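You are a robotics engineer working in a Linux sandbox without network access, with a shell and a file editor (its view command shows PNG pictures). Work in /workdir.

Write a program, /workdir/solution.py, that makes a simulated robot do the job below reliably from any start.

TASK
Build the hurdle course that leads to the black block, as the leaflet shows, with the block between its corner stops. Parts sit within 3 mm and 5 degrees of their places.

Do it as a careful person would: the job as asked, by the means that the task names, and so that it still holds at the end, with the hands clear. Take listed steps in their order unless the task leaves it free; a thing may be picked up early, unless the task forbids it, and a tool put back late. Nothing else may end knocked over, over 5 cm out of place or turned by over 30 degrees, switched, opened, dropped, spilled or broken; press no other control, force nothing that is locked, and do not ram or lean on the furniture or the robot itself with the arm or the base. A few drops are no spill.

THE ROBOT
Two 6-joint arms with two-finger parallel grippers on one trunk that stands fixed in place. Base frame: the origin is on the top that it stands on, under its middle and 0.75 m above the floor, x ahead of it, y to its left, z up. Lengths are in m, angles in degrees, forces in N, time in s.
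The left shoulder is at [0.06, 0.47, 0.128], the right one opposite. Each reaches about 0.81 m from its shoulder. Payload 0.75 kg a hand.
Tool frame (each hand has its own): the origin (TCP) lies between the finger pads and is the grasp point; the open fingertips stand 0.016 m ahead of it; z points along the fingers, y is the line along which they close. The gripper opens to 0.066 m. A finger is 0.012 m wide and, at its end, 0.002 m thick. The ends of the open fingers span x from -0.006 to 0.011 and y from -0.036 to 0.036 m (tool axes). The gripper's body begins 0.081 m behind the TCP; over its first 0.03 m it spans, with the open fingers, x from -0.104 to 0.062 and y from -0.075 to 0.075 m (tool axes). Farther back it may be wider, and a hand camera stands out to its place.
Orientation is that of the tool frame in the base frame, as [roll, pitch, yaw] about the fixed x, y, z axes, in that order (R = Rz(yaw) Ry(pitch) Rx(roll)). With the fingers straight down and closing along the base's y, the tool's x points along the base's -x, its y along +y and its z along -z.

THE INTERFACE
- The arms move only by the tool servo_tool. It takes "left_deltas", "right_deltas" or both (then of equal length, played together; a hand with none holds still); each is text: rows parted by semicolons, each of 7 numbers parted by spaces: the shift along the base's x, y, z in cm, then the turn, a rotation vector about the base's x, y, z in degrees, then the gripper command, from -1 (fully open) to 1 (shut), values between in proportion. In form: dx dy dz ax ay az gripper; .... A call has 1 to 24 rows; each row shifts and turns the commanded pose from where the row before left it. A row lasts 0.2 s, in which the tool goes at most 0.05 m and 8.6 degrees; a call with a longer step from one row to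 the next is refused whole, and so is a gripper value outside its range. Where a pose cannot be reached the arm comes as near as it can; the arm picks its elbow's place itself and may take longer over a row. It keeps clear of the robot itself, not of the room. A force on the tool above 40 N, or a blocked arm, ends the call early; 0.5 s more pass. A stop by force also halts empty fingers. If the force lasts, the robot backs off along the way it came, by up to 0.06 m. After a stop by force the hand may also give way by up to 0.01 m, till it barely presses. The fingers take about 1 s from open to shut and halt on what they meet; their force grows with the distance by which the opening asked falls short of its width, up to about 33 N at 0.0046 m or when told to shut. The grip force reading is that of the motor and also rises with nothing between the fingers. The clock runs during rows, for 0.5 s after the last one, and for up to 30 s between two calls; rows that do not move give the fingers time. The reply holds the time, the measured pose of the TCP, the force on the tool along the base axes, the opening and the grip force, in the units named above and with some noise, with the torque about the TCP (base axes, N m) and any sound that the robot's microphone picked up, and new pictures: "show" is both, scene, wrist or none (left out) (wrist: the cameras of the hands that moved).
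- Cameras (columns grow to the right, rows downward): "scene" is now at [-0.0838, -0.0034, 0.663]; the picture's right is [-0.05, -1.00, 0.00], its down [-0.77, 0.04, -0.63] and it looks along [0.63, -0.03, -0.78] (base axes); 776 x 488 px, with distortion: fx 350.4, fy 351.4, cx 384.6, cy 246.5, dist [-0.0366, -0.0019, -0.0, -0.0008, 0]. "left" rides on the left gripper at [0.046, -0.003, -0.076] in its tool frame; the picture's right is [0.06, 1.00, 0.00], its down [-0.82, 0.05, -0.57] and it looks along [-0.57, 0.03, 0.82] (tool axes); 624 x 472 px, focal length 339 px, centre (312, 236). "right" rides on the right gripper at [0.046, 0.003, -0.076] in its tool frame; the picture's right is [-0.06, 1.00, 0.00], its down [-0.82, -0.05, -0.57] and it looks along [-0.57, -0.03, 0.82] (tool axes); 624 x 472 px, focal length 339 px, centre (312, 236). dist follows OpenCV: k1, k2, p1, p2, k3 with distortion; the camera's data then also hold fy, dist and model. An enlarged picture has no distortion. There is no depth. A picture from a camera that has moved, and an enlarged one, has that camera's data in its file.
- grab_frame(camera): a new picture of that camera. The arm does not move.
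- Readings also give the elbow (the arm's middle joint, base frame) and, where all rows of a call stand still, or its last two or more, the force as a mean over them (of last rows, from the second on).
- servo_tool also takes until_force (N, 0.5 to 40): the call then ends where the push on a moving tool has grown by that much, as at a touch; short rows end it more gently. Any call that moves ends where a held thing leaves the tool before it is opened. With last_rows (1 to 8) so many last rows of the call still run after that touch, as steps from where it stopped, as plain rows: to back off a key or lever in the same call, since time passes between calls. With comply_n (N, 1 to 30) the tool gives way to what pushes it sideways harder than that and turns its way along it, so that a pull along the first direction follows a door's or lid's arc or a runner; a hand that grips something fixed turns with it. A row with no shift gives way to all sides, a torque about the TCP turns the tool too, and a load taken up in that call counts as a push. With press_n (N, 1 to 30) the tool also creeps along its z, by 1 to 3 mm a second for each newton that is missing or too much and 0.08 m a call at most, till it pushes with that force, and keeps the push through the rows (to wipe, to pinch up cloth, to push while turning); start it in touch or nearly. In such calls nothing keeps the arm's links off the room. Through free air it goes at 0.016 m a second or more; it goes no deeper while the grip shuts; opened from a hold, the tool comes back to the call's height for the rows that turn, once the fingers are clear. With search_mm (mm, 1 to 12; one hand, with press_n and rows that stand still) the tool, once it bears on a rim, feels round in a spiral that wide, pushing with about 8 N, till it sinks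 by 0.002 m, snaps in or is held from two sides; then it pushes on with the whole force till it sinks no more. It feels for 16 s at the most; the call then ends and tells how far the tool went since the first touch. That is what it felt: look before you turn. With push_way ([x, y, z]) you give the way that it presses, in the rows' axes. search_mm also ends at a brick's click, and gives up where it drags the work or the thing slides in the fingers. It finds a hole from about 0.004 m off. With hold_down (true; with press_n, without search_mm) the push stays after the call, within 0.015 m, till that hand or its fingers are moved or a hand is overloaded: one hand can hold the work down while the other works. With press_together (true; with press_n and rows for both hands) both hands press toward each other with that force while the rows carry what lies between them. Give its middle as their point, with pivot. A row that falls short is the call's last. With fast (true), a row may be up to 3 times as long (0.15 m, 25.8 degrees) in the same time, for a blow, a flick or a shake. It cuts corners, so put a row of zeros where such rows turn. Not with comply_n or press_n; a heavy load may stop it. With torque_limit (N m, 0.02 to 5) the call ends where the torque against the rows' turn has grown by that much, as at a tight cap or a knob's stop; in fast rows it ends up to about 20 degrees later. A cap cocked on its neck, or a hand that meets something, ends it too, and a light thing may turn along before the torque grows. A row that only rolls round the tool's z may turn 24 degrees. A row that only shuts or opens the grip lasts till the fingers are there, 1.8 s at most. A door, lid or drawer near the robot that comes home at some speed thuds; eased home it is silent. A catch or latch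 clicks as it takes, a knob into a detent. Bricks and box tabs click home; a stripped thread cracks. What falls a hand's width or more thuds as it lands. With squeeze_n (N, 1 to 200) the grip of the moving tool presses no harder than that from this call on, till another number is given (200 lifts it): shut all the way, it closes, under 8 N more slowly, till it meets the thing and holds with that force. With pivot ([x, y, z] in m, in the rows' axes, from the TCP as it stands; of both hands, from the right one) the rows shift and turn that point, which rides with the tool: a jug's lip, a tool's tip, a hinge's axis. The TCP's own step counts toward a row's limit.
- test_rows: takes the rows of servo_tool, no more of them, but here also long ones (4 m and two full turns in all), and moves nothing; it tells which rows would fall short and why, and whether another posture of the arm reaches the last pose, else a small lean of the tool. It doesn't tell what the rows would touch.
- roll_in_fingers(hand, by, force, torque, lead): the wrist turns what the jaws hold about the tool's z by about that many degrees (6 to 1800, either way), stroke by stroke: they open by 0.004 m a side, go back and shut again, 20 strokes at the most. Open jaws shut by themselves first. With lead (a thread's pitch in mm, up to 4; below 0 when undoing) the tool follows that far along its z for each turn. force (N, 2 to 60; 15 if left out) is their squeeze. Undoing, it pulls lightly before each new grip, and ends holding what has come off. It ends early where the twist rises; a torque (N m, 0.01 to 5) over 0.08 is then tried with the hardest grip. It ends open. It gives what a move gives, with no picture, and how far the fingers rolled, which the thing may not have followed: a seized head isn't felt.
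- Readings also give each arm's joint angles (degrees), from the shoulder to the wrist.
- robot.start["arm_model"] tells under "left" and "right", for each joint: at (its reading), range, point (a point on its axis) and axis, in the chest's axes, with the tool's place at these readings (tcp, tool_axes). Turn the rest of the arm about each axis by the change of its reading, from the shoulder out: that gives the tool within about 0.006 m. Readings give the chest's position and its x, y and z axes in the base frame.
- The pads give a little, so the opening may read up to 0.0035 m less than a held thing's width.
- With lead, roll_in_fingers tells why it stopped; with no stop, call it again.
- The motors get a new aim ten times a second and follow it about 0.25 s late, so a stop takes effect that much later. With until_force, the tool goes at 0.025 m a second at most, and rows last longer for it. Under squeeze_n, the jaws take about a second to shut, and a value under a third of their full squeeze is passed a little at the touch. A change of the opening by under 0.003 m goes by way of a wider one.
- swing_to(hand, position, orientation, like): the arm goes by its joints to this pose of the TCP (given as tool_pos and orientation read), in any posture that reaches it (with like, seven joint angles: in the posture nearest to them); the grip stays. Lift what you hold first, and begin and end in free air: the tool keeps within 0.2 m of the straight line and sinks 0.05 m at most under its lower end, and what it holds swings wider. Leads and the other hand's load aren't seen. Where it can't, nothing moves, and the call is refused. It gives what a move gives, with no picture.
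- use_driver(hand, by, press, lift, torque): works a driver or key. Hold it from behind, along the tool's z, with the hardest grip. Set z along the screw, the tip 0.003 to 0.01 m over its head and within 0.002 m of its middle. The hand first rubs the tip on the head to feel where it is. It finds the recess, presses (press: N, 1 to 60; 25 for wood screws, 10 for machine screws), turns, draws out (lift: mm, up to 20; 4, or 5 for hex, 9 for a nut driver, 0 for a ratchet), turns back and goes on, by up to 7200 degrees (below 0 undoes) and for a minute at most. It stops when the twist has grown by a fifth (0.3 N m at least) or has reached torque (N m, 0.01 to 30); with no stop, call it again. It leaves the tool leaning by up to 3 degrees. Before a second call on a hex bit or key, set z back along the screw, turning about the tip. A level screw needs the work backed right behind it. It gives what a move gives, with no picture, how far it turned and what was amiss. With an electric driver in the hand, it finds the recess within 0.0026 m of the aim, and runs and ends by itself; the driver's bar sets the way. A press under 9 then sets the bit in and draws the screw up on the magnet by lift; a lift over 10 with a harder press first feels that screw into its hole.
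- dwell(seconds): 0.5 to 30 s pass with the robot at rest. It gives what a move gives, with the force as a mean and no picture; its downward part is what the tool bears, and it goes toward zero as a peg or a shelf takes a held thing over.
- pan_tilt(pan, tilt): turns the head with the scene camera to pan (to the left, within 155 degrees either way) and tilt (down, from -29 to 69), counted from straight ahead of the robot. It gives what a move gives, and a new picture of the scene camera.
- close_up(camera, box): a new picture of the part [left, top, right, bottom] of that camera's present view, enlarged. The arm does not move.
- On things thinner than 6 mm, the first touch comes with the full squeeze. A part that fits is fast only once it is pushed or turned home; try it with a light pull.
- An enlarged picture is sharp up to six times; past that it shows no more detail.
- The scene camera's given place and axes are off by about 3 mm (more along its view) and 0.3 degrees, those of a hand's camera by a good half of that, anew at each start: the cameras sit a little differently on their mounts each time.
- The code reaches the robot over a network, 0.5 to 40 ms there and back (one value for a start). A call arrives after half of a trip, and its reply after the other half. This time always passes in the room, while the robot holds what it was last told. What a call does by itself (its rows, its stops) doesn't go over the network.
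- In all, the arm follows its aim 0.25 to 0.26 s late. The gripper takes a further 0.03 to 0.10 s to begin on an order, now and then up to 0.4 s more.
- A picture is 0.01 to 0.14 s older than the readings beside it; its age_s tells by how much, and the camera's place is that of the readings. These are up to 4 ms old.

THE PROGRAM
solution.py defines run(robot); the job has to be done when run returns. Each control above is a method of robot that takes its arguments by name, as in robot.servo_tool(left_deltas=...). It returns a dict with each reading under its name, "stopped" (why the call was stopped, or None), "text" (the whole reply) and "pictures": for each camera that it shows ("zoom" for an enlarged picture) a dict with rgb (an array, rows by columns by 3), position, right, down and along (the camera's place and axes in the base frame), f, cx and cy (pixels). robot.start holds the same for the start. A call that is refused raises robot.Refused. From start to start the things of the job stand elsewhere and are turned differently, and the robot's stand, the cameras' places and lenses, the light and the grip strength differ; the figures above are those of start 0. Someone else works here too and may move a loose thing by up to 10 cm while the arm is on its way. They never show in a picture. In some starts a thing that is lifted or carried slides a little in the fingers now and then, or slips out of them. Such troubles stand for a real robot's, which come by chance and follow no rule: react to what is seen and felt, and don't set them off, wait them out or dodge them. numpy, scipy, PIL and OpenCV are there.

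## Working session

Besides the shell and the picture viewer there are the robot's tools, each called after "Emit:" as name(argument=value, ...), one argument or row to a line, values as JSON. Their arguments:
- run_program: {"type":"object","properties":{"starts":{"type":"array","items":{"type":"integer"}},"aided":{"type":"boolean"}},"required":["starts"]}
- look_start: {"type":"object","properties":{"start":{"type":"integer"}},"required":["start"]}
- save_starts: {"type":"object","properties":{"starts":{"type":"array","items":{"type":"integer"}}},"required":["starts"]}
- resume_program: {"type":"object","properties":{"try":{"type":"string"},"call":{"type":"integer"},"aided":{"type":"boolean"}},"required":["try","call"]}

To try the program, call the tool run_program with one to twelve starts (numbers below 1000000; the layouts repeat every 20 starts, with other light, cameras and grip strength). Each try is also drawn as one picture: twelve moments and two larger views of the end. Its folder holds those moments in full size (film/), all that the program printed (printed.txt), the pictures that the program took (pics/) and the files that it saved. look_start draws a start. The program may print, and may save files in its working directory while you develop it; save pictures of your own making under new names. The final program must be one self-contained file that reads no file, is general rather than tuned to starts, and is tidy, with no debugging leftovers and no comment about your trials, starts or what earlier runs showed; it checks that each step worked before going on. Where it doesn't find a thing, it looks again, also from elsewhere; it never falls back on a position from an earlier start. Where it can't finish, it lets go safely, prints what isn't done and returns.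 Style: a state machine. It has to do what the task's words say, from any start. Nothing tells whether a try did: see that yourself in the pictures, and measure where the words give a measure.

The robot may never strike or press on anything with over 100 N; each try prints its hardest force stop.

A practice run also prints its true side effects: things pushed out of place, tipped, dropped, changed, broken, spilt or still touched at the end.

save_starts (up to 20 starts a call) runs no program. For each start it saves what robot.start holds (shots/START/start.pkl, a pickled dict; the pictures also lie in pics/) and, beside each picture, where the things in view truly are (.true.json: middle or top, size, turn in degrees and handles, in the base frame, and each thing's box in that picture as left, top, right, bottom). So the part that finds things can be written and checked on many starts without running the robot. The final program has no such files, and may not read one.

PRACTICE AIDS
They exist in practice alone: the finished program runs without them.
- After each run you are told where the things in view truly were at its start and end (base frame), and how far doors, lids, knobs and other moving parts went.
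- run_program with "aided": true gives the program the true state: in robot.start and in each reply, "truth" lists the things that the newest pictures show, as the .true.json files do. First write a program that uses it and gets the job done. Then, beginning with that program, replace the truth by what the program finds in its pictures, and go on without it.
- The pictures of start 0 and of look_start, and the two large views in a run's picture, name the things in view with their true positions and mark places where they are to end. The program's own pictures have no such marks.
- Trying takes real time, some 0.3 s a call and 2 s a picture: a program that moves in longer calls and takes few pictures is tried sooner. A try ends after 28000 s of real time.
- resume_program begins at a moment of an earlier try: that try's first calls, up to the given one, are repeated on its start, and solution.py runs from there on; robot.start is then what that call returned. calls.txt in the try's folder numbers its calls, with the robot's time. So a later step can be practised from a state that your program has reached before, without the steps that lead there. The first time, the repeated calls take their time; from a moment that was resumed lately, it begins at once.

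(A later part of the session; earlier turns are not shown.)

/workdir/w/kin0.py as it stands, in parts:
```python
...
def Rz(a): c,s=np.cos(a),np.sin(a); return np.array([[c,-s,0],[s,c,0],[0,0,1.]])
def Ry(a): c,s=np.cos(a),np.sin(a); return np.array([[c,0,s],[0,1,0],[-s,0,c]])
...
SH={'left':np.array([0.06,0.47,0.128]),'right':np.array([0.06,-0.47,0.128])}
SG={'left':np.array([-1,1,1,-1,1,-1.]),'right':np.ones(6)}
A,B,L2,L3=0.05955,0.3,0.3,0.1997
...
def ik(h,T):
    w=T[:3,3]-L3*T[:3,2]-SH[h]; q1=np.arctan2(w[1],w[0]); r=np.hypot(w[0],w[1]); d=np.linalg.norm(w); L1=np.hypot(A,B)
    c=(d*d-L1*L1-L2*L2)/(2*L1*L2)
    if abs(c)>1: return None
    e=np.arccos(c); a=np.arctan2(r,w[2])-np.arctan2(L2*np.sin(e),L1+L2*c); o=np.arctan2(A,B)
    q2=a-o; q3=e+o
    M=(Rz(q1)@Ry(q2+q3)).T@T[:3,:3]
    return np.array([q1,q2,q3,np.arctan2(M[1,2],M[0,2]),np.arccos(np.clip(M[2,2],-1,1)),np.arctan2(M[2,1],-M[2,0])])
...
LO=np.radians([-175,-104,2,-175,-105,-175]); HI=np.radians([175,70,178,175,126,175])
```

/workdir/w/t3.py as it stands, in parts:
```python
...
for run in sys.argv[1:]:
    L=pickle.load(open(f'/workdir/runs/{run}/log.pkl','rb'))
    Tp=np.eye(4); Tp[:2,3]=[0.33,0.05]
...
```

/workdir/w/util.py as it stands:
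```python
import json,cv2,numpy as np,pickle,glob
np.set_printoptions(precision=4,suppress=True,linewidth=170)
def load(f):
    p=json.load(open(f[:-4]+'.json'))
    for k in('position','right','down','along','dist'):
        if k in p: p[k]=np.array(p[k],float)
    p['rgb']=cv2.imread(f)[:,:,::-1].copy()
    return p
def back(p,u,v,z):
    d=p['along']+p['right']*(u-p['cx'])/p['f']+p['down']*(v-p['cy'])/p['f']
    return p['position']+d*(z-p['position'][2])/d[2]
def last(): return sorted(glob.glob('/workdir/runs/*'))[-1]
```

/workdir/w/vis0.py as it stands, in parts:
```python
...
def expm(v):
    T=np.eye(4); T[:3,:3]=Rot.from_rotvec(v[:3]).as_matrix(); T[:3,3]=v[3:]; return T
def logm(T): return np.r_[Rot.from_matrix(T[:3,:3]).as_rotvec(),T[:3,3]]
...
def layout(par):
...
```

```bash
cd /workdir/w; cat > t5.py <<'E'
from util import *
from vis0 import *
from kin0 import *
from scipy.optimize import least_squares
res=pickle.load(open('cal2.pkl','rb'))
def grav(h,q):
    R1=Rz(q[0]); R2=R1@Ry(q[1]); R3=R2@Ry(q[2]); R4=R3@Rz(q[3]); R5=R4@Ry(q[4]); R=R5@Rz(q[5])
    el=R2@[A,0,B]; w=el+R3[:,2]*L2
    ms=[(0.8,el*0.7,1),(0.35,el+R3[:,2]*0.1,2),(0.45,el+R3[:,2]*0.24,3),(0.12,w+R[:,2]*0.045,4),(0.6,w+R@[-0.015,0,0.085],5)]
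    ax=[np.array([0,0,1.]),R1[:,1],R1[:,1],R3[:,2],R4[:,1],R[:,2]]; pt=[0*el,0*el,el,w,w,w]
    return np.array([sum(ax[j]@np.cross(c-pt[j],[0,0,-9.81*m]) for m,c,k in ms if k>=j) for j in range(6)])
if __name__=='__main__':
  for run,out in res.items():
    for h in('left','right'):
        O=[o for o in out if o['h']==h and o['n']>100]
        E=np.degrees([o['qt']-o['qf'] for o in O]); C=np.degrees([o['qc']-o['qf'] for o in O]); G=np.array([grav(h,o['qf']) for o in O])
        dq=np.sign(np.diff([O[0]['qf']]+[o['qf'] for o in O],axis=0))
        print(run,h)
        for j in range(6):
            Aa=np.c_[np.ones(len(O)),G[:,j],dq[:,j]]; x=np.linalg.lstsq(Aa,E[:,j],rcond=None)[0]; y=np.linalg.lstsq(Aa,C[:,j],rcond=None)[0]
            print('  j',j,'err',x.round(2),'res %.2f'%np.std(Aa@x-E[:,j]),' track',y.round(2),'res %.2f'%np.std(Aa@y-C[:,j]),'G',G[:,j].min().round(2),G[:,j].max().round(2))
        Xs=np.array([o['X'][:3,3] for o in O]); Rs=np.array([o['Tt'][:3,:3].T for o in O])
        Aa=np.vstack([np.c_[np.eye(3),R] for R in Rs]); x=np.linalg.lstsq(Aa,Xs.ravel(),rcond=None)[0]; print('  X',x,np.std(Aa@x-Xs.ravel()))
E
python3 t5.py
```

```text
005_start0 left
  j 0 err [0.27 0.   0.05] res 0.20  track [0.   0.   0.13] res 0.05 G 0.0 0.0
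  j 1 err [-0.06 -0.12 -0.05] res 0.23  track [ 0.19 -0.21  1.  ] res 0.18 G 4.42 8.58
  j 2 err [ 3.93 -0.81 -0.2 ] res 0.49  track [ 0.93 -0.36  0.33] res 0.18 G 3.21 3.65
  j 3 err [-1.23 -1.25 -0.08] res 0.18  track [-0.03 -1.07  0.1 ] res 0.10 G -0.26 0.26
  j 4 err [-1.05  0.58 -0.07] res 0.32  track [-0.01 -0.33  0.23] res 0.17 G -0.21 0.3
  j 5 err [-0.36 -5.25  0.03] res 0.31  track [-0.02 -0.27  0.2 ] res 0.12 G -0.04 0.05
  X [ 0.0465 -0.0028 -0.076  -0.0001  0.0006 -0.0003] 0.00014473490591204537
005_start0 right
  j 0 err [ 0.07  0.   -0.01] res 0.11  track [0.01 0.   0.11] res 0.07 G 0.0 0.0
  j 1 err [ 0.95 -0.13  0.01] res 0.21  track [-0.41 -0.13  1.04] res 0.35 G 5.18 8.98
  j 2 err [-5.11  1.6  -0.13] res 0.45  track [ 2.17 -0.7   0.39] res 0.23 G 3.38 3.73
  j 3 err [ 0.26 -0.75  0.01] res 0.18  track [ 0.03 -1.18  0.09] res 0.17 G -0.32 0.26
  j 4 err [-0.56 -0.82  0.  ] res 0.31  track [-0.06 -0.61  0.21] res 0.18 G -0.05 0.22
  j 5 err [-1.57 -6.13 -0.06] res 0.20  track [ 0.05 -4.22  0.22] res 0.18 G -0.05 0.05
  X [ 0.0464  0.0027 -0.0761  0.0006  0.0004  0.0006] 0.00014568255802242986
005_start20 left
  j 0 err [0.19 0.   0.07] res 0.20  track [-0.01  0.    0.16] res 0.08 G 0.0 0.0
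  j 1 err [-0.28 -0.08 -0.06] res 0.20  track [-0.22 -0.15  0.95] res 0.37 G 4.42 8.56
  j 2 err [ 0.32  0.18 -0.12] res 0.41  track [-0.22 -0.02  0.37] res 0.16 G 3.21 3.65
  j 3 err [-1.26 -0.97 -0.05] res 0.19  track [-0.05 -0.53  0.16] res 0.12 G -0.26 0.26
  j 4 err [-0.85  0.01 -0.03] res 0.30  track [-0.02 -1.04  0.2 ] res 0.14 G -0.21 0.3
  j 5 err [-0.72 -3.47  0.06] res 0.29  track [-0.04  2.17  0.19] res 0.15 G -0.04 0.05
  X [ 0.0465 -0.0028 -0.0761  0.0002  0.0006 -0.0005] 0.0001482472193595861
005_start20 right
  j 0 err [-0.04  0.    0.13] res 0.21  track [0.   0.   0.12] res 0.08 G 0.0 0.0
  j 1 err [-0.84  0.06  0.09] res 0.32  track [-1.68  0.06  0.91] res 0.46 G 5.17 8.96
  j 2 err [-1.37  0.45  0.21] res 0.61  track [ 3.   -0.96  0.37] res 0.31 G 3.38 3.73
  j 3 err [ 0.42 -0.47  0.02] res 0.20  track [ 0.02 -0.72  0.16] res 0.17 G -0.32 0.26
  j 4 err [ 0.09 -0.77  0.04] res 0.35  track [ 0.05 -1.12  0.18] res 0.18 G -0.05 0.22
  j 5 err [-1.71 -3.07  0.07] res 0.25  track [ 0.03 -2.1   0.24] res 0.21 G -0.05 0.05
  X [ 0.0467  0.0027 -0.0758  0.0009  0.0001  0.0007] 0.0001524871397948385
```

```bash
cd /workdir/w; cat > t6.py <<'E'
from t5 import *
def chain(h,q,x):
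    # general link errors: 6 dof after base and after every joint
    T=np.eye(4); T[:3,3]=SH[h]; 
    def rot(R,t=(0,0,0)):
        M=np.eye(4); M[:3,:3]=R; M[:3,3]=t; return M
    Ls=[rot(Rz(q[0])),rot(Ry(q[1])),rot(Ry(q[2]),[A,0,B]),rot(Rz(q[3]),[0,0,L2]),rot(Ry(q[4])),rot(Rz(q[5]))]
    T=T@expm(x[0])
    for k,M in enumerate(Ls): T=T@M@expm(x[k+1])
    return T@rot(np.eye(3),[0,0,L3])
for run,out in res.items():
    for h in('left','right'):
        O=[o for o in out if o['h']==h and o['n']>100]
        G=np.array([grav(h,o['qf']) for o in O]); dq=np.sign(np.diff([O[0]['qf']]+[o['qf'] for o in O],axis=0))
        X0=np.mean([logm(o['X']) for o in O],0)
        TT=[o['Ttrue']@o['X']@inv(expm(X0)) for o in O]
        def model(x,i,mode):
            q=O[i]['qf']+x[:6]
            if 'g' in mode: q=q+x[6:12]*G[i]/[1,7,3.5,.3,.3,.05]
            if 'b' in mode: q=q+x[12:18]*dq[i]
            l=np.zeros((7,6))
            if 'B' in mode: l[0]=x[18:24]*[1,1,1,.3,.3,.3]
            if 'L' in mode: l[1:]=x[30:66].reshape(6,6)*[.5,.5,.5,.1,.1,.1]
            T=chain(h,q,l)
            if 'X' in mode: T=T@expm(x[24:30]*[1,1,1,.2,.2,.2])
            return T
        for mode in('','BX','BXg','BXgb','BXgbL'):
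            def f(x):
                r=[]
                for i in range(len(O)):
                    T=model(x,i,mode); r.append(np.r_[(T-TT[i])[:3,3]/0.0005,Rot.from_matrix(T[:3,:3]@TT[i][:3,:3].T).as_rotvec()/0.003])
                return np.r_[np.ravel(r),x/0.02]
            x=np.zeros(66)
            for it in range(3):
                r=f(x); J=np.array([(f(x+e*1e-5)-r)/1e-5 for e in np.eye(66)]).T; x-=np.linalg.lstsq(J,r,rcond=None)[0]
            r=f(x)[:-66].reshape(-1,6)
            print(run,h,mode.ljust(6),(r.std(0)*[.5,.5,.5,.17,.17,.17]).round(2))
            if mode=='BXgb': print('    off',np.degrees(x[:6]).round(2),'g',np.degrees(x[6:12]).round(2),'b',np.degrees(x[12:18]).round(2),'\n    B',np.degrees(x[18:21]).round(2),(x[21:24]*300).round(1),'X',np.degrees(x[24:27]).round(2),(x[27:30]*200).round(1))
E
python3 t6.py
```

```text
005_start0 left        [0.97 0.66 0.58 0.11 0.21 0.12]
005_start0 left BX     [0.45 0.21 0.3  0.08 0.17 0.04]
005_start0 left BXg    [0.43 0.21 0.29 0.08 0.17 0.04]
005_start0 left BXgb   [0.42 0.23 0.27 0.08 0.17 0.04]
    off [ 0.14  0.22  0.21 -1.38 -0.38 -0.2 ] g [ 0.   -0.11 -0.41 -0.04 -0.09 -0.05] b [-0.01 -0.   -0.02 -0.01 -0.   -0.01] 
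    B [-0.24 -0.21  0.14] [-1.6  2.6 -2.5] X [-0.01 -0.13 -0.2 ] [ 0.5  0.6 -1.3]
005_start0 left BXgbL  [0.4  0.19 0.25 0.07 0.17 0.04]
005_start0 right        [0.64 0.63 0.61 0.17 0.16 0.07]
005_start0 right BX     [0.35 0.26 0.25 0.1  0.16 0.05]
005_start0 right BXg    [0.36 0.24 0.25 0.09 0.15 0.05]
005_start0 right BXgb   [0.35 0.23 0.25 0.09 0.15 0.05]
    off [-0.05  0.56 -0.31  0.66 -0.06 -0.91] g [ 0.   -0.16  0.15 -0.12 -0.14 -0.04] b [-0.01  0.   -0.   -0.01  0.   -0.01] 
    B [ 0.02 -0.37 -0.05] [-0.2 -0.6 -0.7] X [ 0.02 -0.11 -0.91] [-0.5  0.5  0.6]
005_start0 right BXgbL  [0.32 0.22 0.24 0.1  0.14 0.05]
005_start20 left        [1.03 0.78 0.54 0.08 0.23 0.1 ]
005_start20 left BX     [0.46 0.21 0.29 0.09 0.19 0.04]
005_start20 left BXg    [0.45 0.2  0.28 0.09 0.18 0.05]
005_start20 left BXgb   [0.44 0.21 0.28 0.09 0.19 0.05]
    off [ 0.13  0.2   0.24 -1.35 -0.35 -0.33] g [-0.   -0.12 -0.48 -0.08 -0.14 -0.04] b [-0.01 -0.   -0.01 -0.01 -0.   -0.01] 
    B [-0.22 -0.11  0.13] [-1.7  2.4 -2.8] X [-0.01 -0.11 -0.33] [ 1.2  0.  -1.9]
005_start20 left BXgbL  [0.41 0.2  0.26 0.07 0.18 0.04]
005_start20 right        [1.44 0.84 0.58 0.13 0.17 0.08]
005_start20 right BX     [0.37 0.21 0.24 0.09 0.14 0.04]
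005_start20 right BXg    [0.36 0.22 0.23 0.08 0.14 0.04]
005_start20 right BXgb   [0.35 0.21 0.23 0.08 0.14 0.05]
    off [-0.03  0.14 -0.19  0.7  -0.07 -0.87] g [ 0.   -0.05  0.21 -0.02 -0.15 -0.04] b [-0.01 -0.   -0.01  0.02 -0.    0.  ] 
    B [-0.09 -0.34 -0.03] [ 0.6 -0.5 -0.9] X [-0.13 -0.07 -0.87] [ 0.2 -1.2 -4. ]
005_start20 right BXgbL  [0.35 0.21 0.22 0.07 0.13 0.05]
```

```bash
cd /workdir
cat > solution.py <<'E'
import numpy as np, cv2, pickle, time, os, sys
sys.path.insert(0,'/workdir/w')
from kin0 import *
def proj(p,X):
    d=np.array(X)-p['position']; z=d@p['along']; x=d@p['right']/z; y=d@p['down']/z
    r=x*x+y*y; k=p.get('dist',[0,0]); s=1+k[0]*r+k[1]*r*r
    return p['cx']+p['f']*x*s, p['cy']+p['f']*y*s
LOG=[]
def run(robot):
    def rec(tag,r,**k):
        d=dict(r); d['tag']=tag; d.update(k); LOG.append(d); return r
    def park(h): robot.swing_to(hand=h,position=[0.1,0.72*(1 if h=='left' else -1),0.28],orientation=[180,0,180+(60 if h=='left' else -60)])
    park('left'); park('right')
    r=rec('scene',robot.pan_tilt(pan=0,tilt=52)); p=r['pictures']['scene']; truth=r['truth']
    def zoom(tag,X,w,p=p,cam='scene',**k):
        u,v=proj(p,X); H,W=p['rgb'].shape[:2]; h=w*H/W
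        u=np.clip(u,w,W-w); v=np.clip(v,h,H-h)
        return rec(tag,robot.close_up(camera=cam,box=[int(u-w),int(v-h),int(u+w),int(v+h)]),**k)
    zoom('plate',[0.31,0.0,0.018],130)
    zoom('wide',[0.35,0.33,0.018],160); zoom('wide',[0.35,-0.36,0.018],160)
    for t in truth:
        if t['name'] in('corner stop','block','hurdle post','striped bar','start cone'):
            zoom('part',t['centre'],64,thing=t)
    done=0
    for t in truth:
        c=np.array(t['centre'])
        loose=(t['name']=='corner stop' and t['tilt']>10) or t['name']=='start cone' or (t['name']=='hurdle post' and t['size'][2]<0.07)
        if not loose: continue
        h='left' if c[1]>0.05 else 'right'
        for da in(-0.6,0.6):
            d=c-SH[h]; a=np.arctan2(d[1],d[0])+da; e=np.array([np.cos(a),np.sin(a),0])
            T=np.eye(4); T[:3,:3]=Rz(a)@Ry(np.pi-0.2); T[:3,3]=c-e*0.06; T[2,3]=0.15 if h=='left' else 0.11
            q=ik(h,T)
            if q is None or (q<LO+0.05).any() or (q>HI-0.05).any() or q[2]<0.4: continue
            try:
                up=T[:3,3]+[0,0,0.08]
                robot.swing_to(hand=h,position=list(up),orientation=list(Rot.from_matrix(T[:3,:3]).as_euler('xyz',degrees=True)),like=list(np.insert(np.degrees(q*SG[h]),2,0)))
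            except robot.Refused as e:
                continue
            r=rec('hand',robot.servo_tool(**{h+'_deltas':'0 0 -4 0 0 0 -1;0 0 -4 0 0 0 -1;0 0 0 0 0 0 -1'},show='wrist'),hand=h,thing=t)
            zoom('hzoom',c,90,r['pictures'][h],h,hand=h,thing=t)
            robot.servo_tool(**{h+'_deltas':'0 0 4 0 0 0 -1;0 0 4 0 0 0 -1;0 0 4 0 0 0 -1'})
        park(h)
    pickle.dump(LOG,open('log.pkl','wb'))
E
```

```text
(no output)
```

Emit:
run_program(
  starts=[9,10,6,18],
  aided=true,
)

```text
start 9: the program ran to its end; ended at 57 s after 57 calls; force stops 0; side effects: none; picture: runs/006_start9/film.png
truly, at the start (base frame, m): corner stop middle [0.468, -0.243, 0.023], turned -90.0 degrees; corner stop middle [0.468, -0.306, 0.023], turned -90.0 degrees; corner stop middle [0.456, -0.407, 0.022], turned -165.0 degrees; corner stop middle [0.46, -0.447, 0.018], turned 41.0 degrees; block middle [0.485, 0.04, 0.038], turned 163.0 degrees; hurdle post middle [0.439, 0.446, 0.067], turned -87.0 degrees; hurdle post middle [0.369, 0.443, 0.067], turned -87.0 degrees; striped bar middle [0.414, -0.176, 0.006], turned -80.0 degrees; hurdle post middle [0.443, 0.361, 0.053], turned -87.0 degrees; hurdle post middle [0.373, 0.358, 0.053], turned -87.0 degrees; striped bar middle [0.335, -0.29, 0.02], turned -90.0 degrees; hurdle post middle [0.292, 0.269, 0.038], turned -35.0 degrees; hurdle post middle [0.526, -0.053, 0.03], turned 52.0 degrees; striped bar middle [0.282, -0.385, 0.014], turned -119.0 degrees; start cone middle [0.551, -0.424, 0.013], turned 94.0 degrees; course plate middle [0.33, 0.0, 0.009], turned -90.0 degrees
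truly, at the end (base frame, m): corner stop middle [0.468, -0.243, 0.023], turned -90.0 degrees; corner stop middle [0.468, -0.306, 0.023], turned -90.0 degrees; corner stop middle [0.456, -0.407, 0.022], turned -165.0 degrees; corner stop middle [0.46, -0.447, 0.018], turned 41.0 degrees; block middle [0.485, 0.04, 0.038], turned 163.0 degrees; hurdle post middle [0.439, 0.446, 0.067], turned -87.0 degrees; hurdle post middle [0.369, 0.443, 0.067], turned -87.0 degrees; striped bar middle [0.414, -0.176, 0.006], turned -80.0 degrees; hurdle post middle [0.443, 0.361, 0.053], turned -87.0 degrees; hurdle post middle [0.373, 0.358, 0.053], turned -87.0 degrees; striped bar middle [0.335, -0.29, 0.02], turned -90.0 degrees; hurdle post middle [0.292, 0.269, 0.038], turned -35.0 degrees; hurdle post middle [0.526, -0.053, 0.03], turned 52.0 degrees; striped bar middle [0.282, -0.385, 0.014], turned -119.0 degrees; start cone middle [0.551, -0.424, 0.013], turned 94.0 degrees

start 10: the program ran to its end; ended at 67 s after 66 calls; force stops 0; side effects: none; picture: runs/006_start10/film.png
truly, at the start (base frame, m): corner stop middle [0.41, -0.117, 0.007], turned 85.0 degrees; corner stop middle [0.418, -0.306, 0.023], turned -90.0 degrees; corner stop middle [0.418, -0.37, 0.023], turned -90.0 degrees; corner stop middle [0.376, -0.492, 0.014], turned 101.0 degrees; block middle [0.431, 0.069, 0.038], turned 27.0 degrees; hurdle post middle [0.359, 0.448, 0.067], turned -84.0 degrees; hurdle post middle [0.289, 0.44, 0.067], turned -84.0 degrees; striped bar middle [0.244, -0.197, 0.014], turned 68.0 degrees; hurdle post middle [0.368, 0.363, 0.053], turned -84.0 degrees; hurdle post middle [0.298, 0.356, 0.053], turned -84.0 degrees; striped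 bar middle [0.285, -0.29, 0.02], turned -90.0 degrees; hurdle post middle [0.46, 0.458, 0.03], turned -9.0 degrees; hurdle post middle [0.239, 0.356, 0.038], turned -22.0 degrees; striped bar middle [0.297, -0.512, 0.006], turned -94.0 degrees; start cone middle [0.482, -0.496, 0.023], turned 105.0 degrees; course plate middle [0.28, 0.0, 0.009], turned -90.0 degrees
truly, at the end (base frame, m): corner stop middle [0.41, -0.117, 0.007], turned 85.0 degrees; corner stop middle [0.418, -0.306, 0.023], turned -90.0 degrees; corner stop middle [0.418, -0.37, 0.023], turned -90.0 degrees; corner stop middle [0.376, -0.492, 0.014], turned 101.0 degrees; block middle [0.431, 0.069, 0.038], turned 27.0 degrees; hurdle post middle [0.359, 0.448, 0.067], turned -84.0 degrees; hurdle post middle [0.289, 0.44, 0.067], turned -84.0 degrees; striped bar middle [0.244, -0.197, 0.014], turned 68.0 degrees; hurdle post middle [0.368, 0.363, 0.053], turned -84.0 degrees; hurdle post middle [0.298, 0.356, 0.053], turned -84.0 degrees; striped bar middle [0.285, -0.29, 0.02], turned -90.0 degrees; hurdle post middle [0.46, 0.458, 0.03], turned -9.0 degrees; hurdle post middle [0.239, 0.356, 0.038], turned -22.0 degrees; striped bar middle [0.297, -0.512, 0.006], turned -94.0 degrees; start cone middle [0.482, -0.496, 0.023], turned 105.0 degrees
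truly, parts that move: cardboard flap turns from 0 (shut) to 150 (open) degrees: -0 at the start, -0 to -0 on the way, -0 at the end

start 6: the program ran to its end; ended at 64 s after 66 calls; force stops 0; side effects: none; picture: runs/006_start6/film.png
truly, at the start (base frame, m): corner stop middle [0.418, -0.293, 0.023], turned -90.0 degrees; corner stop middle [0.418, -0.356, 0.023], turned -90.0 degrees; corner stop middle [0.42, -0.504, 0.018], turned -15.0 degrees; corner stop middle [0.494, -0.598, 0.007], turned 78.0 degrees; block middle [0.436, -0.123, 0.038], turned -163.0 degrees; hurdle post middle [0.411, 0.365, 0.067], turned -94.0 degrees; hurdle post middle [0.341, 0.37, 0.067], turned -94.0 degrees; striped bar middle [0.285, -0.285, 0.02], turned -90.0 degrees; hurdle post middle [0.404, 0.28, 0.053], turned -94.0 degrees; hurdle post middle [0.335, 0.285, 0.053], turned -94.0 degrees; striped bar middle [0.263, -0.446, 0.014], turned 93.0 degrees; hurdle post middle [0.333, 0.327, 0.038], turned -132.0 degrees; hurdle post middle [0.443, 0.19, 0.038], turned 24.0 degrees; striped bar middle [0.285, -0.395, 0.02], turned -90.0 degrees; start cone middle [0.342, -0.57, 0.023], turned 100.0 degrees; cardboard flap middle [0.571, -0.243, 0.064], turned to -0.0 degrees (shut 0.0, open 150.0)
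truly, at the end (base frame, m): corner stop middle [0.418, -0.293, 0.023], turned -90.0 degrees; corner stop middle [0.418, -0.356, 0.023], turned -90.0 degrees; corner stop middle [0.42, -0.504, 0.018], turned -15.0 degrees; corner stop middle [0.494, -0.598, 0.007], turned 78.0 degrees; block middle [0.436, -0.123, 0.038], turned -163.0 degrees; hurdle post middle [0.411, 0.365, 0.067], turned -94.0 degrees; hurdle post middle [0.341, 0.37, 0.067], turned -94.0 degrees; striped bar middle [0.285, -0.285, 0.02], turned -90.0 degrees; hurdle post middle [0.404, 0.28, 0.053], turned -94.0 degrees; hurdle post middle [0.335, 0.285, 0.053], turned -94.0 degrees; striped bar middle [0.263, -0.446, 0.014], turned 93.0 degrees; hurdle post middle [0.333, 0.327, 0.038], turned -132.0 degrees; hurdle post middle [0.443, 0.19, 0.038], turned 24.0 degrees; striped bar middle [0.285, -0.395, 0.02], turned -90.0 degrees; start cone middle [0.342, -0.57, 0.023], turned 100.0 degrees
truly, parts that move: cardboard flap turns from 0 (shut) to 150 (open) degrees: -0 at the start, -0 to -0 on the way, -0 at the end

start 18: the program ran to its end; ended at 56 s after 57 calls; force stops 0; side effects: none; picture: runs/006_start18/film.png
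truly, at the start (base frame, m): corner stop middle [0.468, -0.193, 0.023], turned -90.0 degrees; corner stop middle [0.468, -0.256, 0.023], turned -90.0 degrees; corner stop middle [0.468, -0.32, 0.023], turned -90.0 degrees; corner stop middle [0.468, -0.431, 0.008], turned 1.0 degrees; block middle [0.49, 0.014, 0.038], turned -98.0 degrees; hurdle post middle [0.434, 0.479, 0.067], turned -86.0 degrees; hurdle post middle [0.364, 0.474, 0.067], turned -86.0 degrees; striped bar middle [0.521, -0.413, 0.006], turned 2.0 degrees; hurdle post middle [0.44, 0.394, 0.053], turned -86.0 degrees; hurdle post middle [0.37, 0.389, 0.053], turned -86.0 degrees; striped bar middle [0.401, -0.437, 0.012], turned 7.0 degrees; hurdle post middle [0.514, 0.097, 0.03], turned 8.0 degrees; hurdle post middle [0.495, 0.185, 0.03], turned 17.0 degrees; striped bar middle [0.303, -0.437, 0.012], turned -14.0 degrees; start cone middle [0.512, -0.126, 0.013], turned -77.0 degrees; course plate middle [0.33, 0.05, 0.009], turned -90.0 degrees
truly, at the end (base frame, m): corner stop middle [0.468, -0.193, 0.023], turned -90.0 degrees; corner stop middle [0.468, -0.256, 0.023], turned -90.0 degrees; corner stop middle [0.468, -0.32, 0.023], turned -90.0 degrees; corner stop middle [0.468, -0.431, 0.008], turned 1.0 degrees; block middle [0.49, 0.014, 0.038], turned -98.0 degrees; hurdle post middle [0.434, 0.479, 0.067], turned -86.0 degrees; hurdle post middle [0.364, 0.474, 0.067], turned -86.0 degrees; striped bar middle [0.521, -0.413, 0.006], turned 2.0 degrees; hurdle post middle [0.44, 0.394, 0.053], turned -86.0 degrees; hurdle post middle [0.37, 0.389, 0.053], turned -86.0 degrees; striped bar middle [0.401, -0.437, 0.012], turned 7.0 degrees; hurdle post middle [0.514,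 0.097, 0.03], turned 8.0 degrees; hurdle post middle [0.495, 0.185, 0.03], turned 17.0 degrees; striped bar middle [0.303, -0.437, 0.012], turned -14.0 degrees; start cone middle [0.512, -0.126, 0.013], turned -77.0 degrees
truly, parts that move: cardboard flap turns from 0 (shut) to 150 (open) degrees: -0 at the start, -0 to -0 on the way, -0 at the end
```

```bash
cd /workdir/w; cat > t7.py <<'E'
from util import *
T=[]
for d in sorted(glob.glob('/workdir/runs/006_*')):
    L=pickle.load(open(d+'/log.pkl','rb'))
    for i,r in enumerate(L):
        if r['tag']=='hzoom':
            im=cv2.resize(r['pictures']['zoom']['rgb'][:,:,::-1],(312,236),interpolation=cv2.INTER_AREA)
            cv2.putText(im,f"{d[-2:]} {i}",(3,14),0,.5,(0,255,255)); T.append(im)
while len(T)%6: T.append(T[0]*0)
cv2.imwrite('a.png',np.vstack([np.hstack(T[k:k+6]) for k in range(0,len(T),6)]))
E
python3 t7.py
```

```text
(no output)
```

View /workdir/w/a.png

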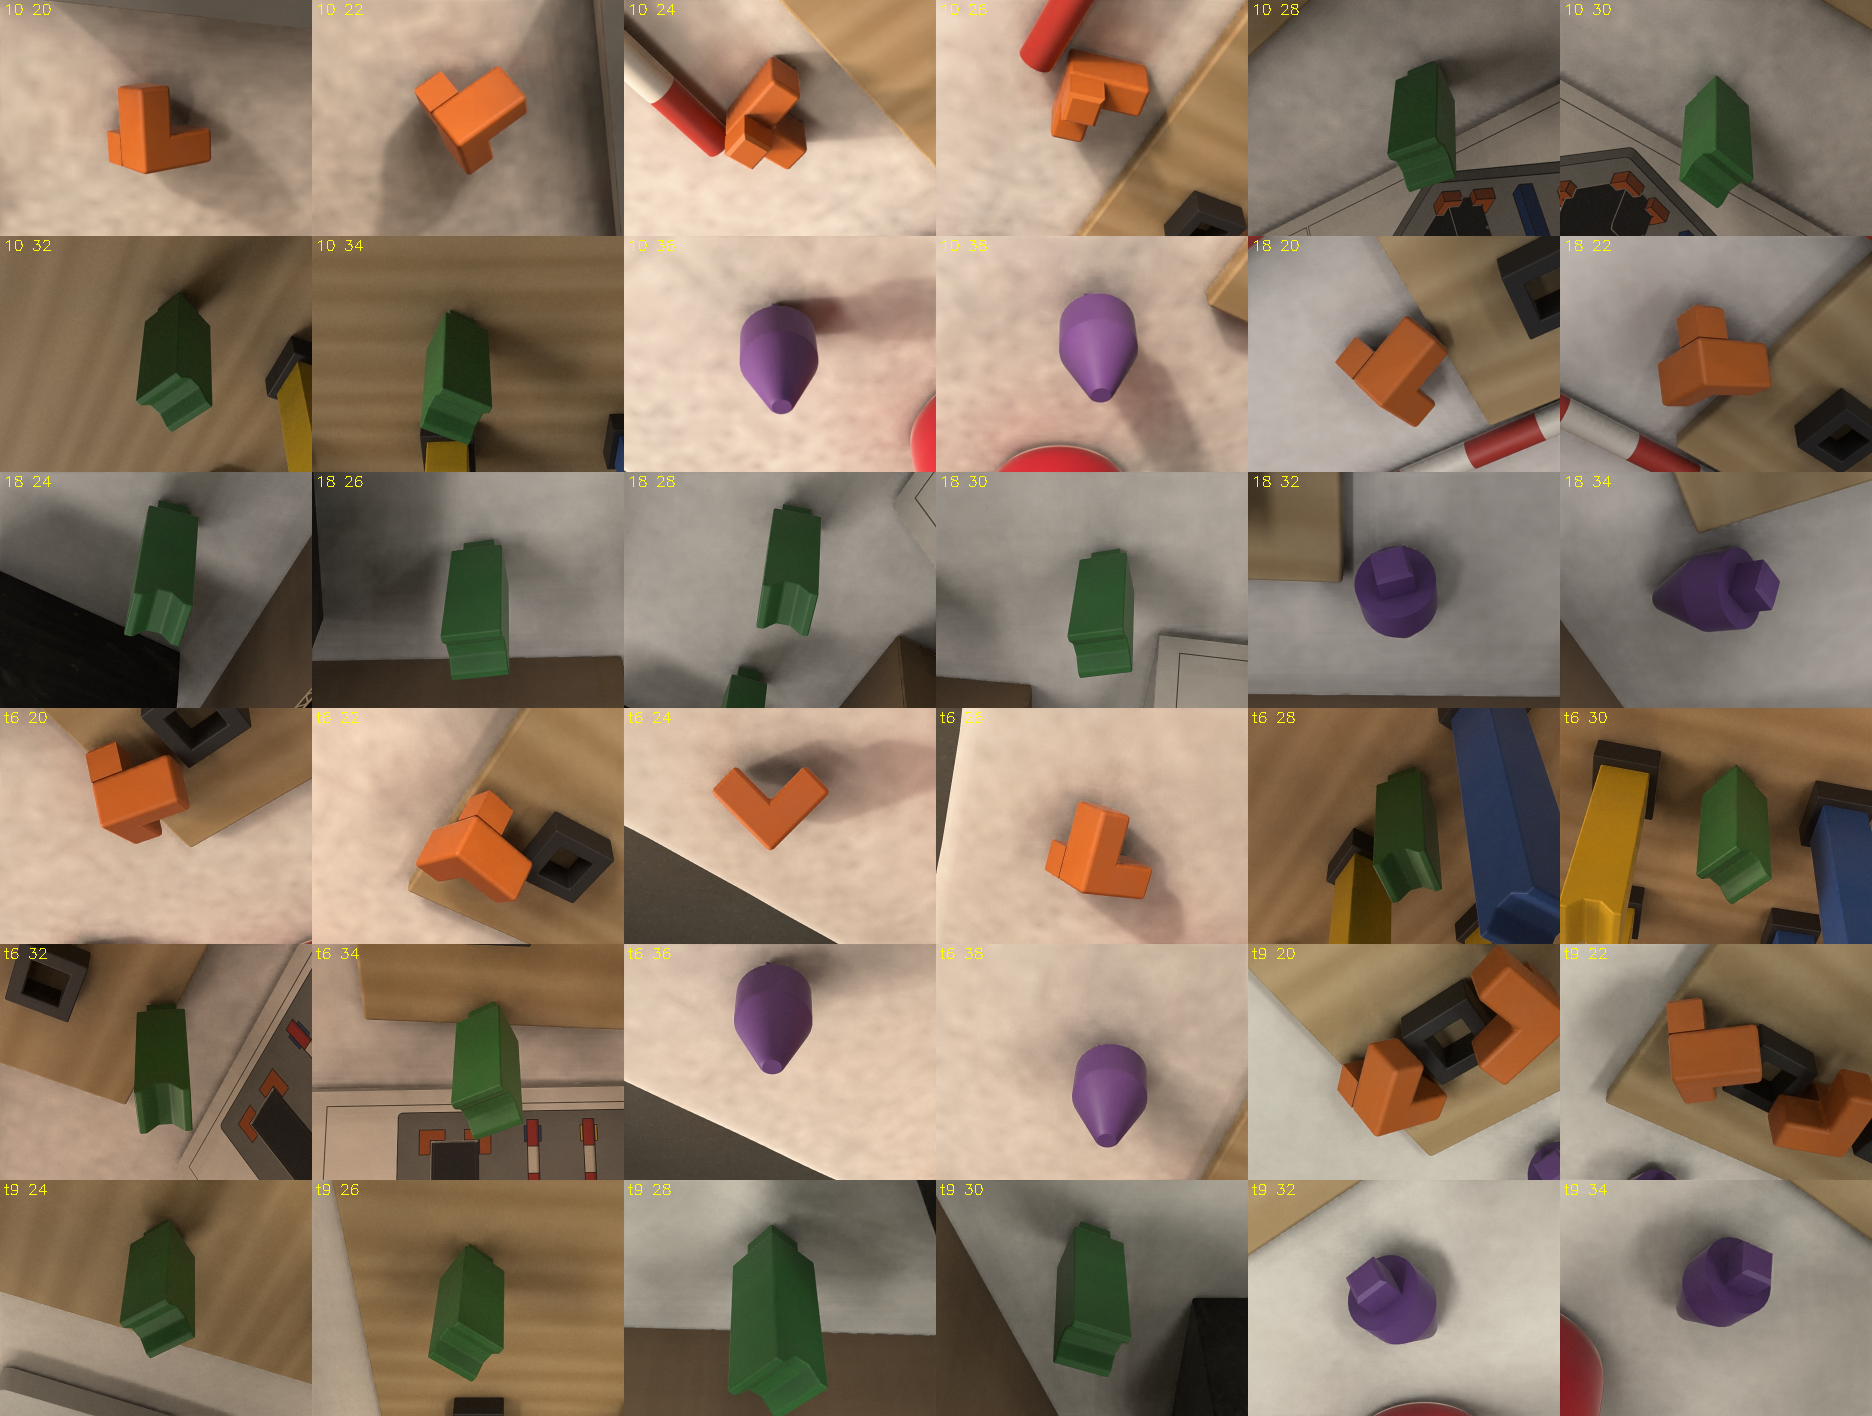

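```bash
cd /workdir/w; cat > t7.py <<'E'
from util import *
T=[]
for s,i in[(10,24),(10,26),(18,22),(18,34),(18,24),(6,24)]:
    L=pickle.load(open(f'/workdir/runs/006_start{s}/log.pkl','rb'))
    p=L[i]['pictures']['zoom']; im=p['rgb'][:,:,::-1]
    hsv=cv2.cvtColor(np.ascontiguousarray(im),cv2.COLOR_BGR2HSV); 
    c={(10,24):(280,225),(10,26):(325,190),(18,22):(275,240),(18,34):(315,235),(18,24):(325,205),(6,24):(295,200)}[s,i]
    T.append(cv2.resize(im[c[1]-150:c[1]+150,c[0]-150:c[0]+150],(540,540),interpolation=cv2.INTER_CUBIC))
cv2.imwrite('a.png',np.vstack([np.hstack(T[k:k+3]) for k in range(0,len(T),3)]))
E
python3 t7.py
```

```text
(no output)
```

View /workdir/w/a.png

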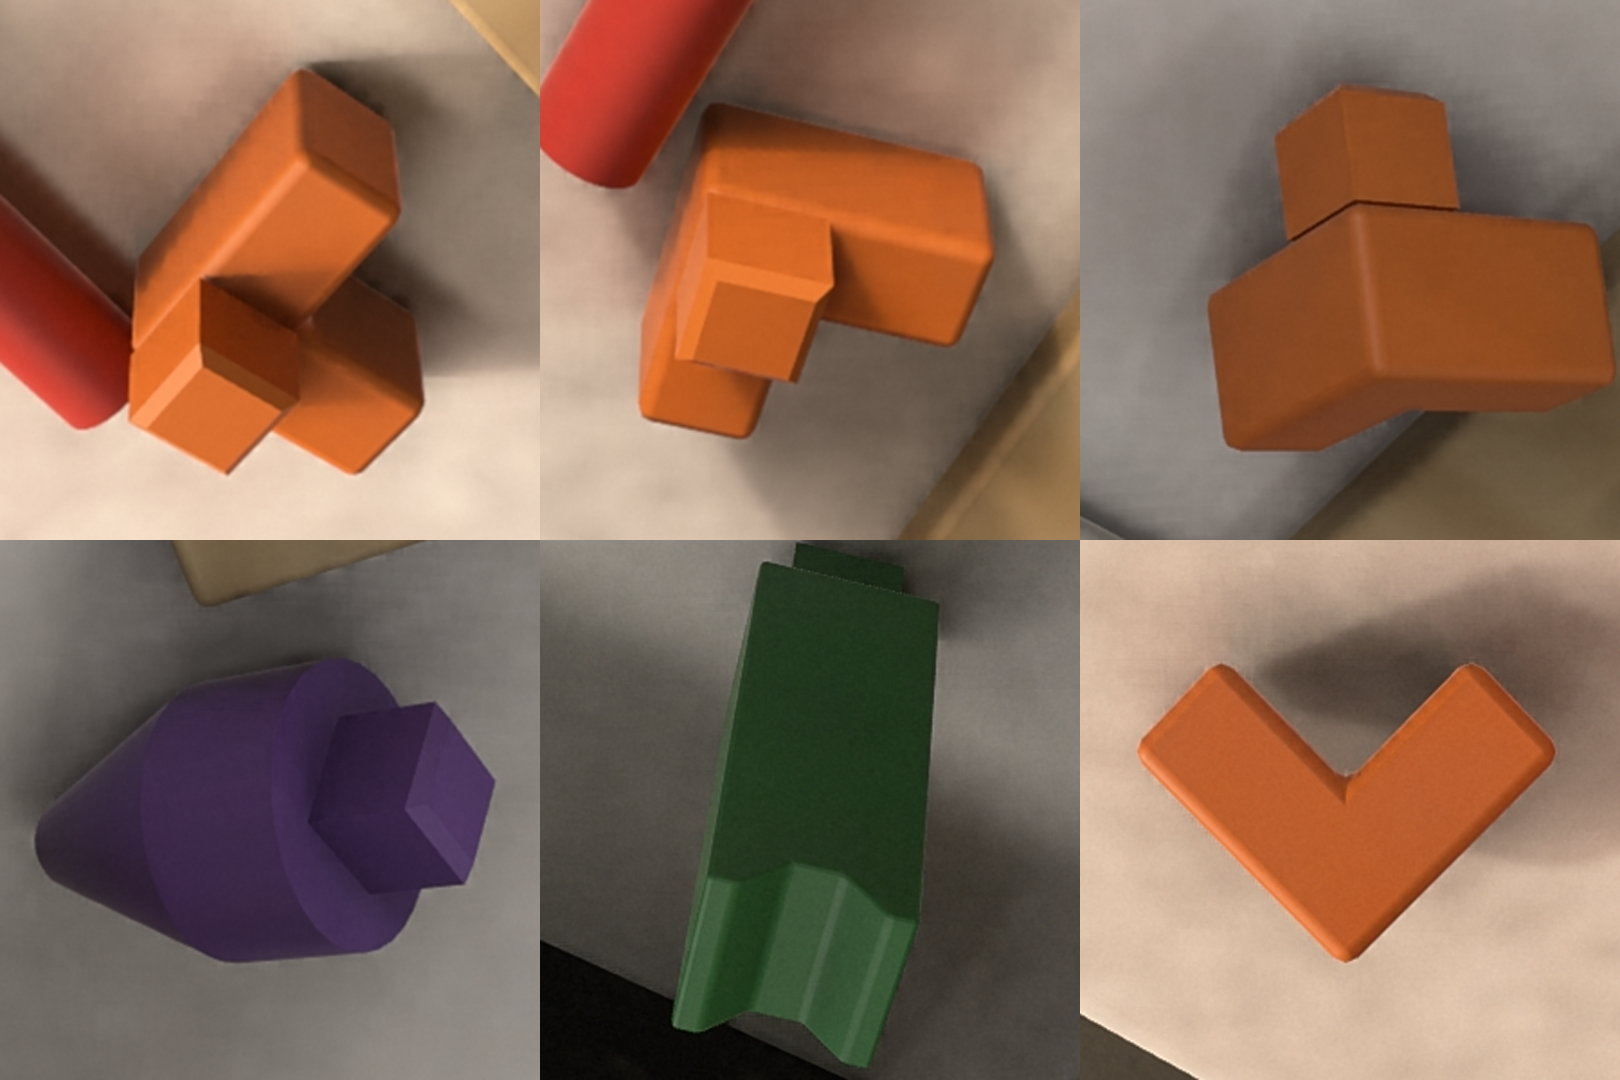

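```bash
cd /workdir/w; cat > t8.py <<'E'
from util import *
H=np.zeros((256,360))
def wb(rgb):
    f=rgb.reshape(-1,3).astype('f4'); mx=f.max(1); mn=f.min(1)
    ok=(mx>70)&(mx<250)&(mn>0.66*mx)
    return np.median(f[ok]/f[ok].mean(1,keepdims=True),0)
for s in range(20):
    d=pickle.load(open(f'/workdir/shots/{s}/start.pkl','rb'))
    o=''
    for c in('scene','left','right'):
        im=d['pictures'][c]['rgb']; g=wb(im); o+=str(g.round(2))+' %d '%np.percentile(im.mean(2),90)
        if c=='scene': im=im[130:380]
        hsv=cv2.cvtColor((im/g/255).astype('f4'),cv2.COLOR_RGB2HSV).reshape(-1,3); hsv=hsv[hsv[:,2]>0.15]
        np.add.at(H,((hsv[:,1]*255).astype(int).clip(0,255),((hsv[:,0]+30)%360).astype(int).clip(0,359)),1)
    if s%3==0: print(s,o)
im=cv2.applyColorMap((np.log1p(H)/np.log(3000)*255).clip(0,255).astype('u1'),cv2.COLORMAP_INFERNO)
im=cv2.resize(im,None,fx=4,fy=2,interpolation=cv2.INTER_NEAREST)
for h in range(-30,330,15): cv2.putText(im,str(h),((h+30)*4,505),0,.4,(255,255,255)); cv2.line(im,((h+30)*4,0),((h+30)*4,512),(60,60,60))
for s in range(1,10): cv2.putText(im,str(s/10),(0,int(s*51)),0,.4,(255,255,255)); cv2.line(im,(0,int(s*51)),(1440,int(s*51)),(60,60,60))
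cv2.imwrite('a.png',im)
E
python3 t8.py
```

```text
0 [1.09 1.01 0.9 ] 192 [1.06 1.02 0.92] 185 [1.12 1.02 0.86] 145 
3 [1.05 1.   0.95] 187 [1.08 1.   0.92] 173 [1.08 0.99 0.93] 146 
6 [1.08 1.01 0.92] 173 [1.17 0.99 0.84] 138 [1.11 1.   0.89] 156 
9 [1.11 1.02 0.88] 205 [1.12 1.01 0.87] 163 [1.04 1.02 0.94] 142 
12 [1.08 1.01 0.91] 180 [1.15 1.   0.85] 161 [1.1  1.01 0.89] 189 
15 [1.01 1.02 0.97] 193 [1.04 1.02 0.95] 146 [1.04 1.01 0.94] 119 
18 [1.07 1.   0.93] 159 [1.07 1.01 0.93] 142 [1.03 1.   0.97] 123 
```

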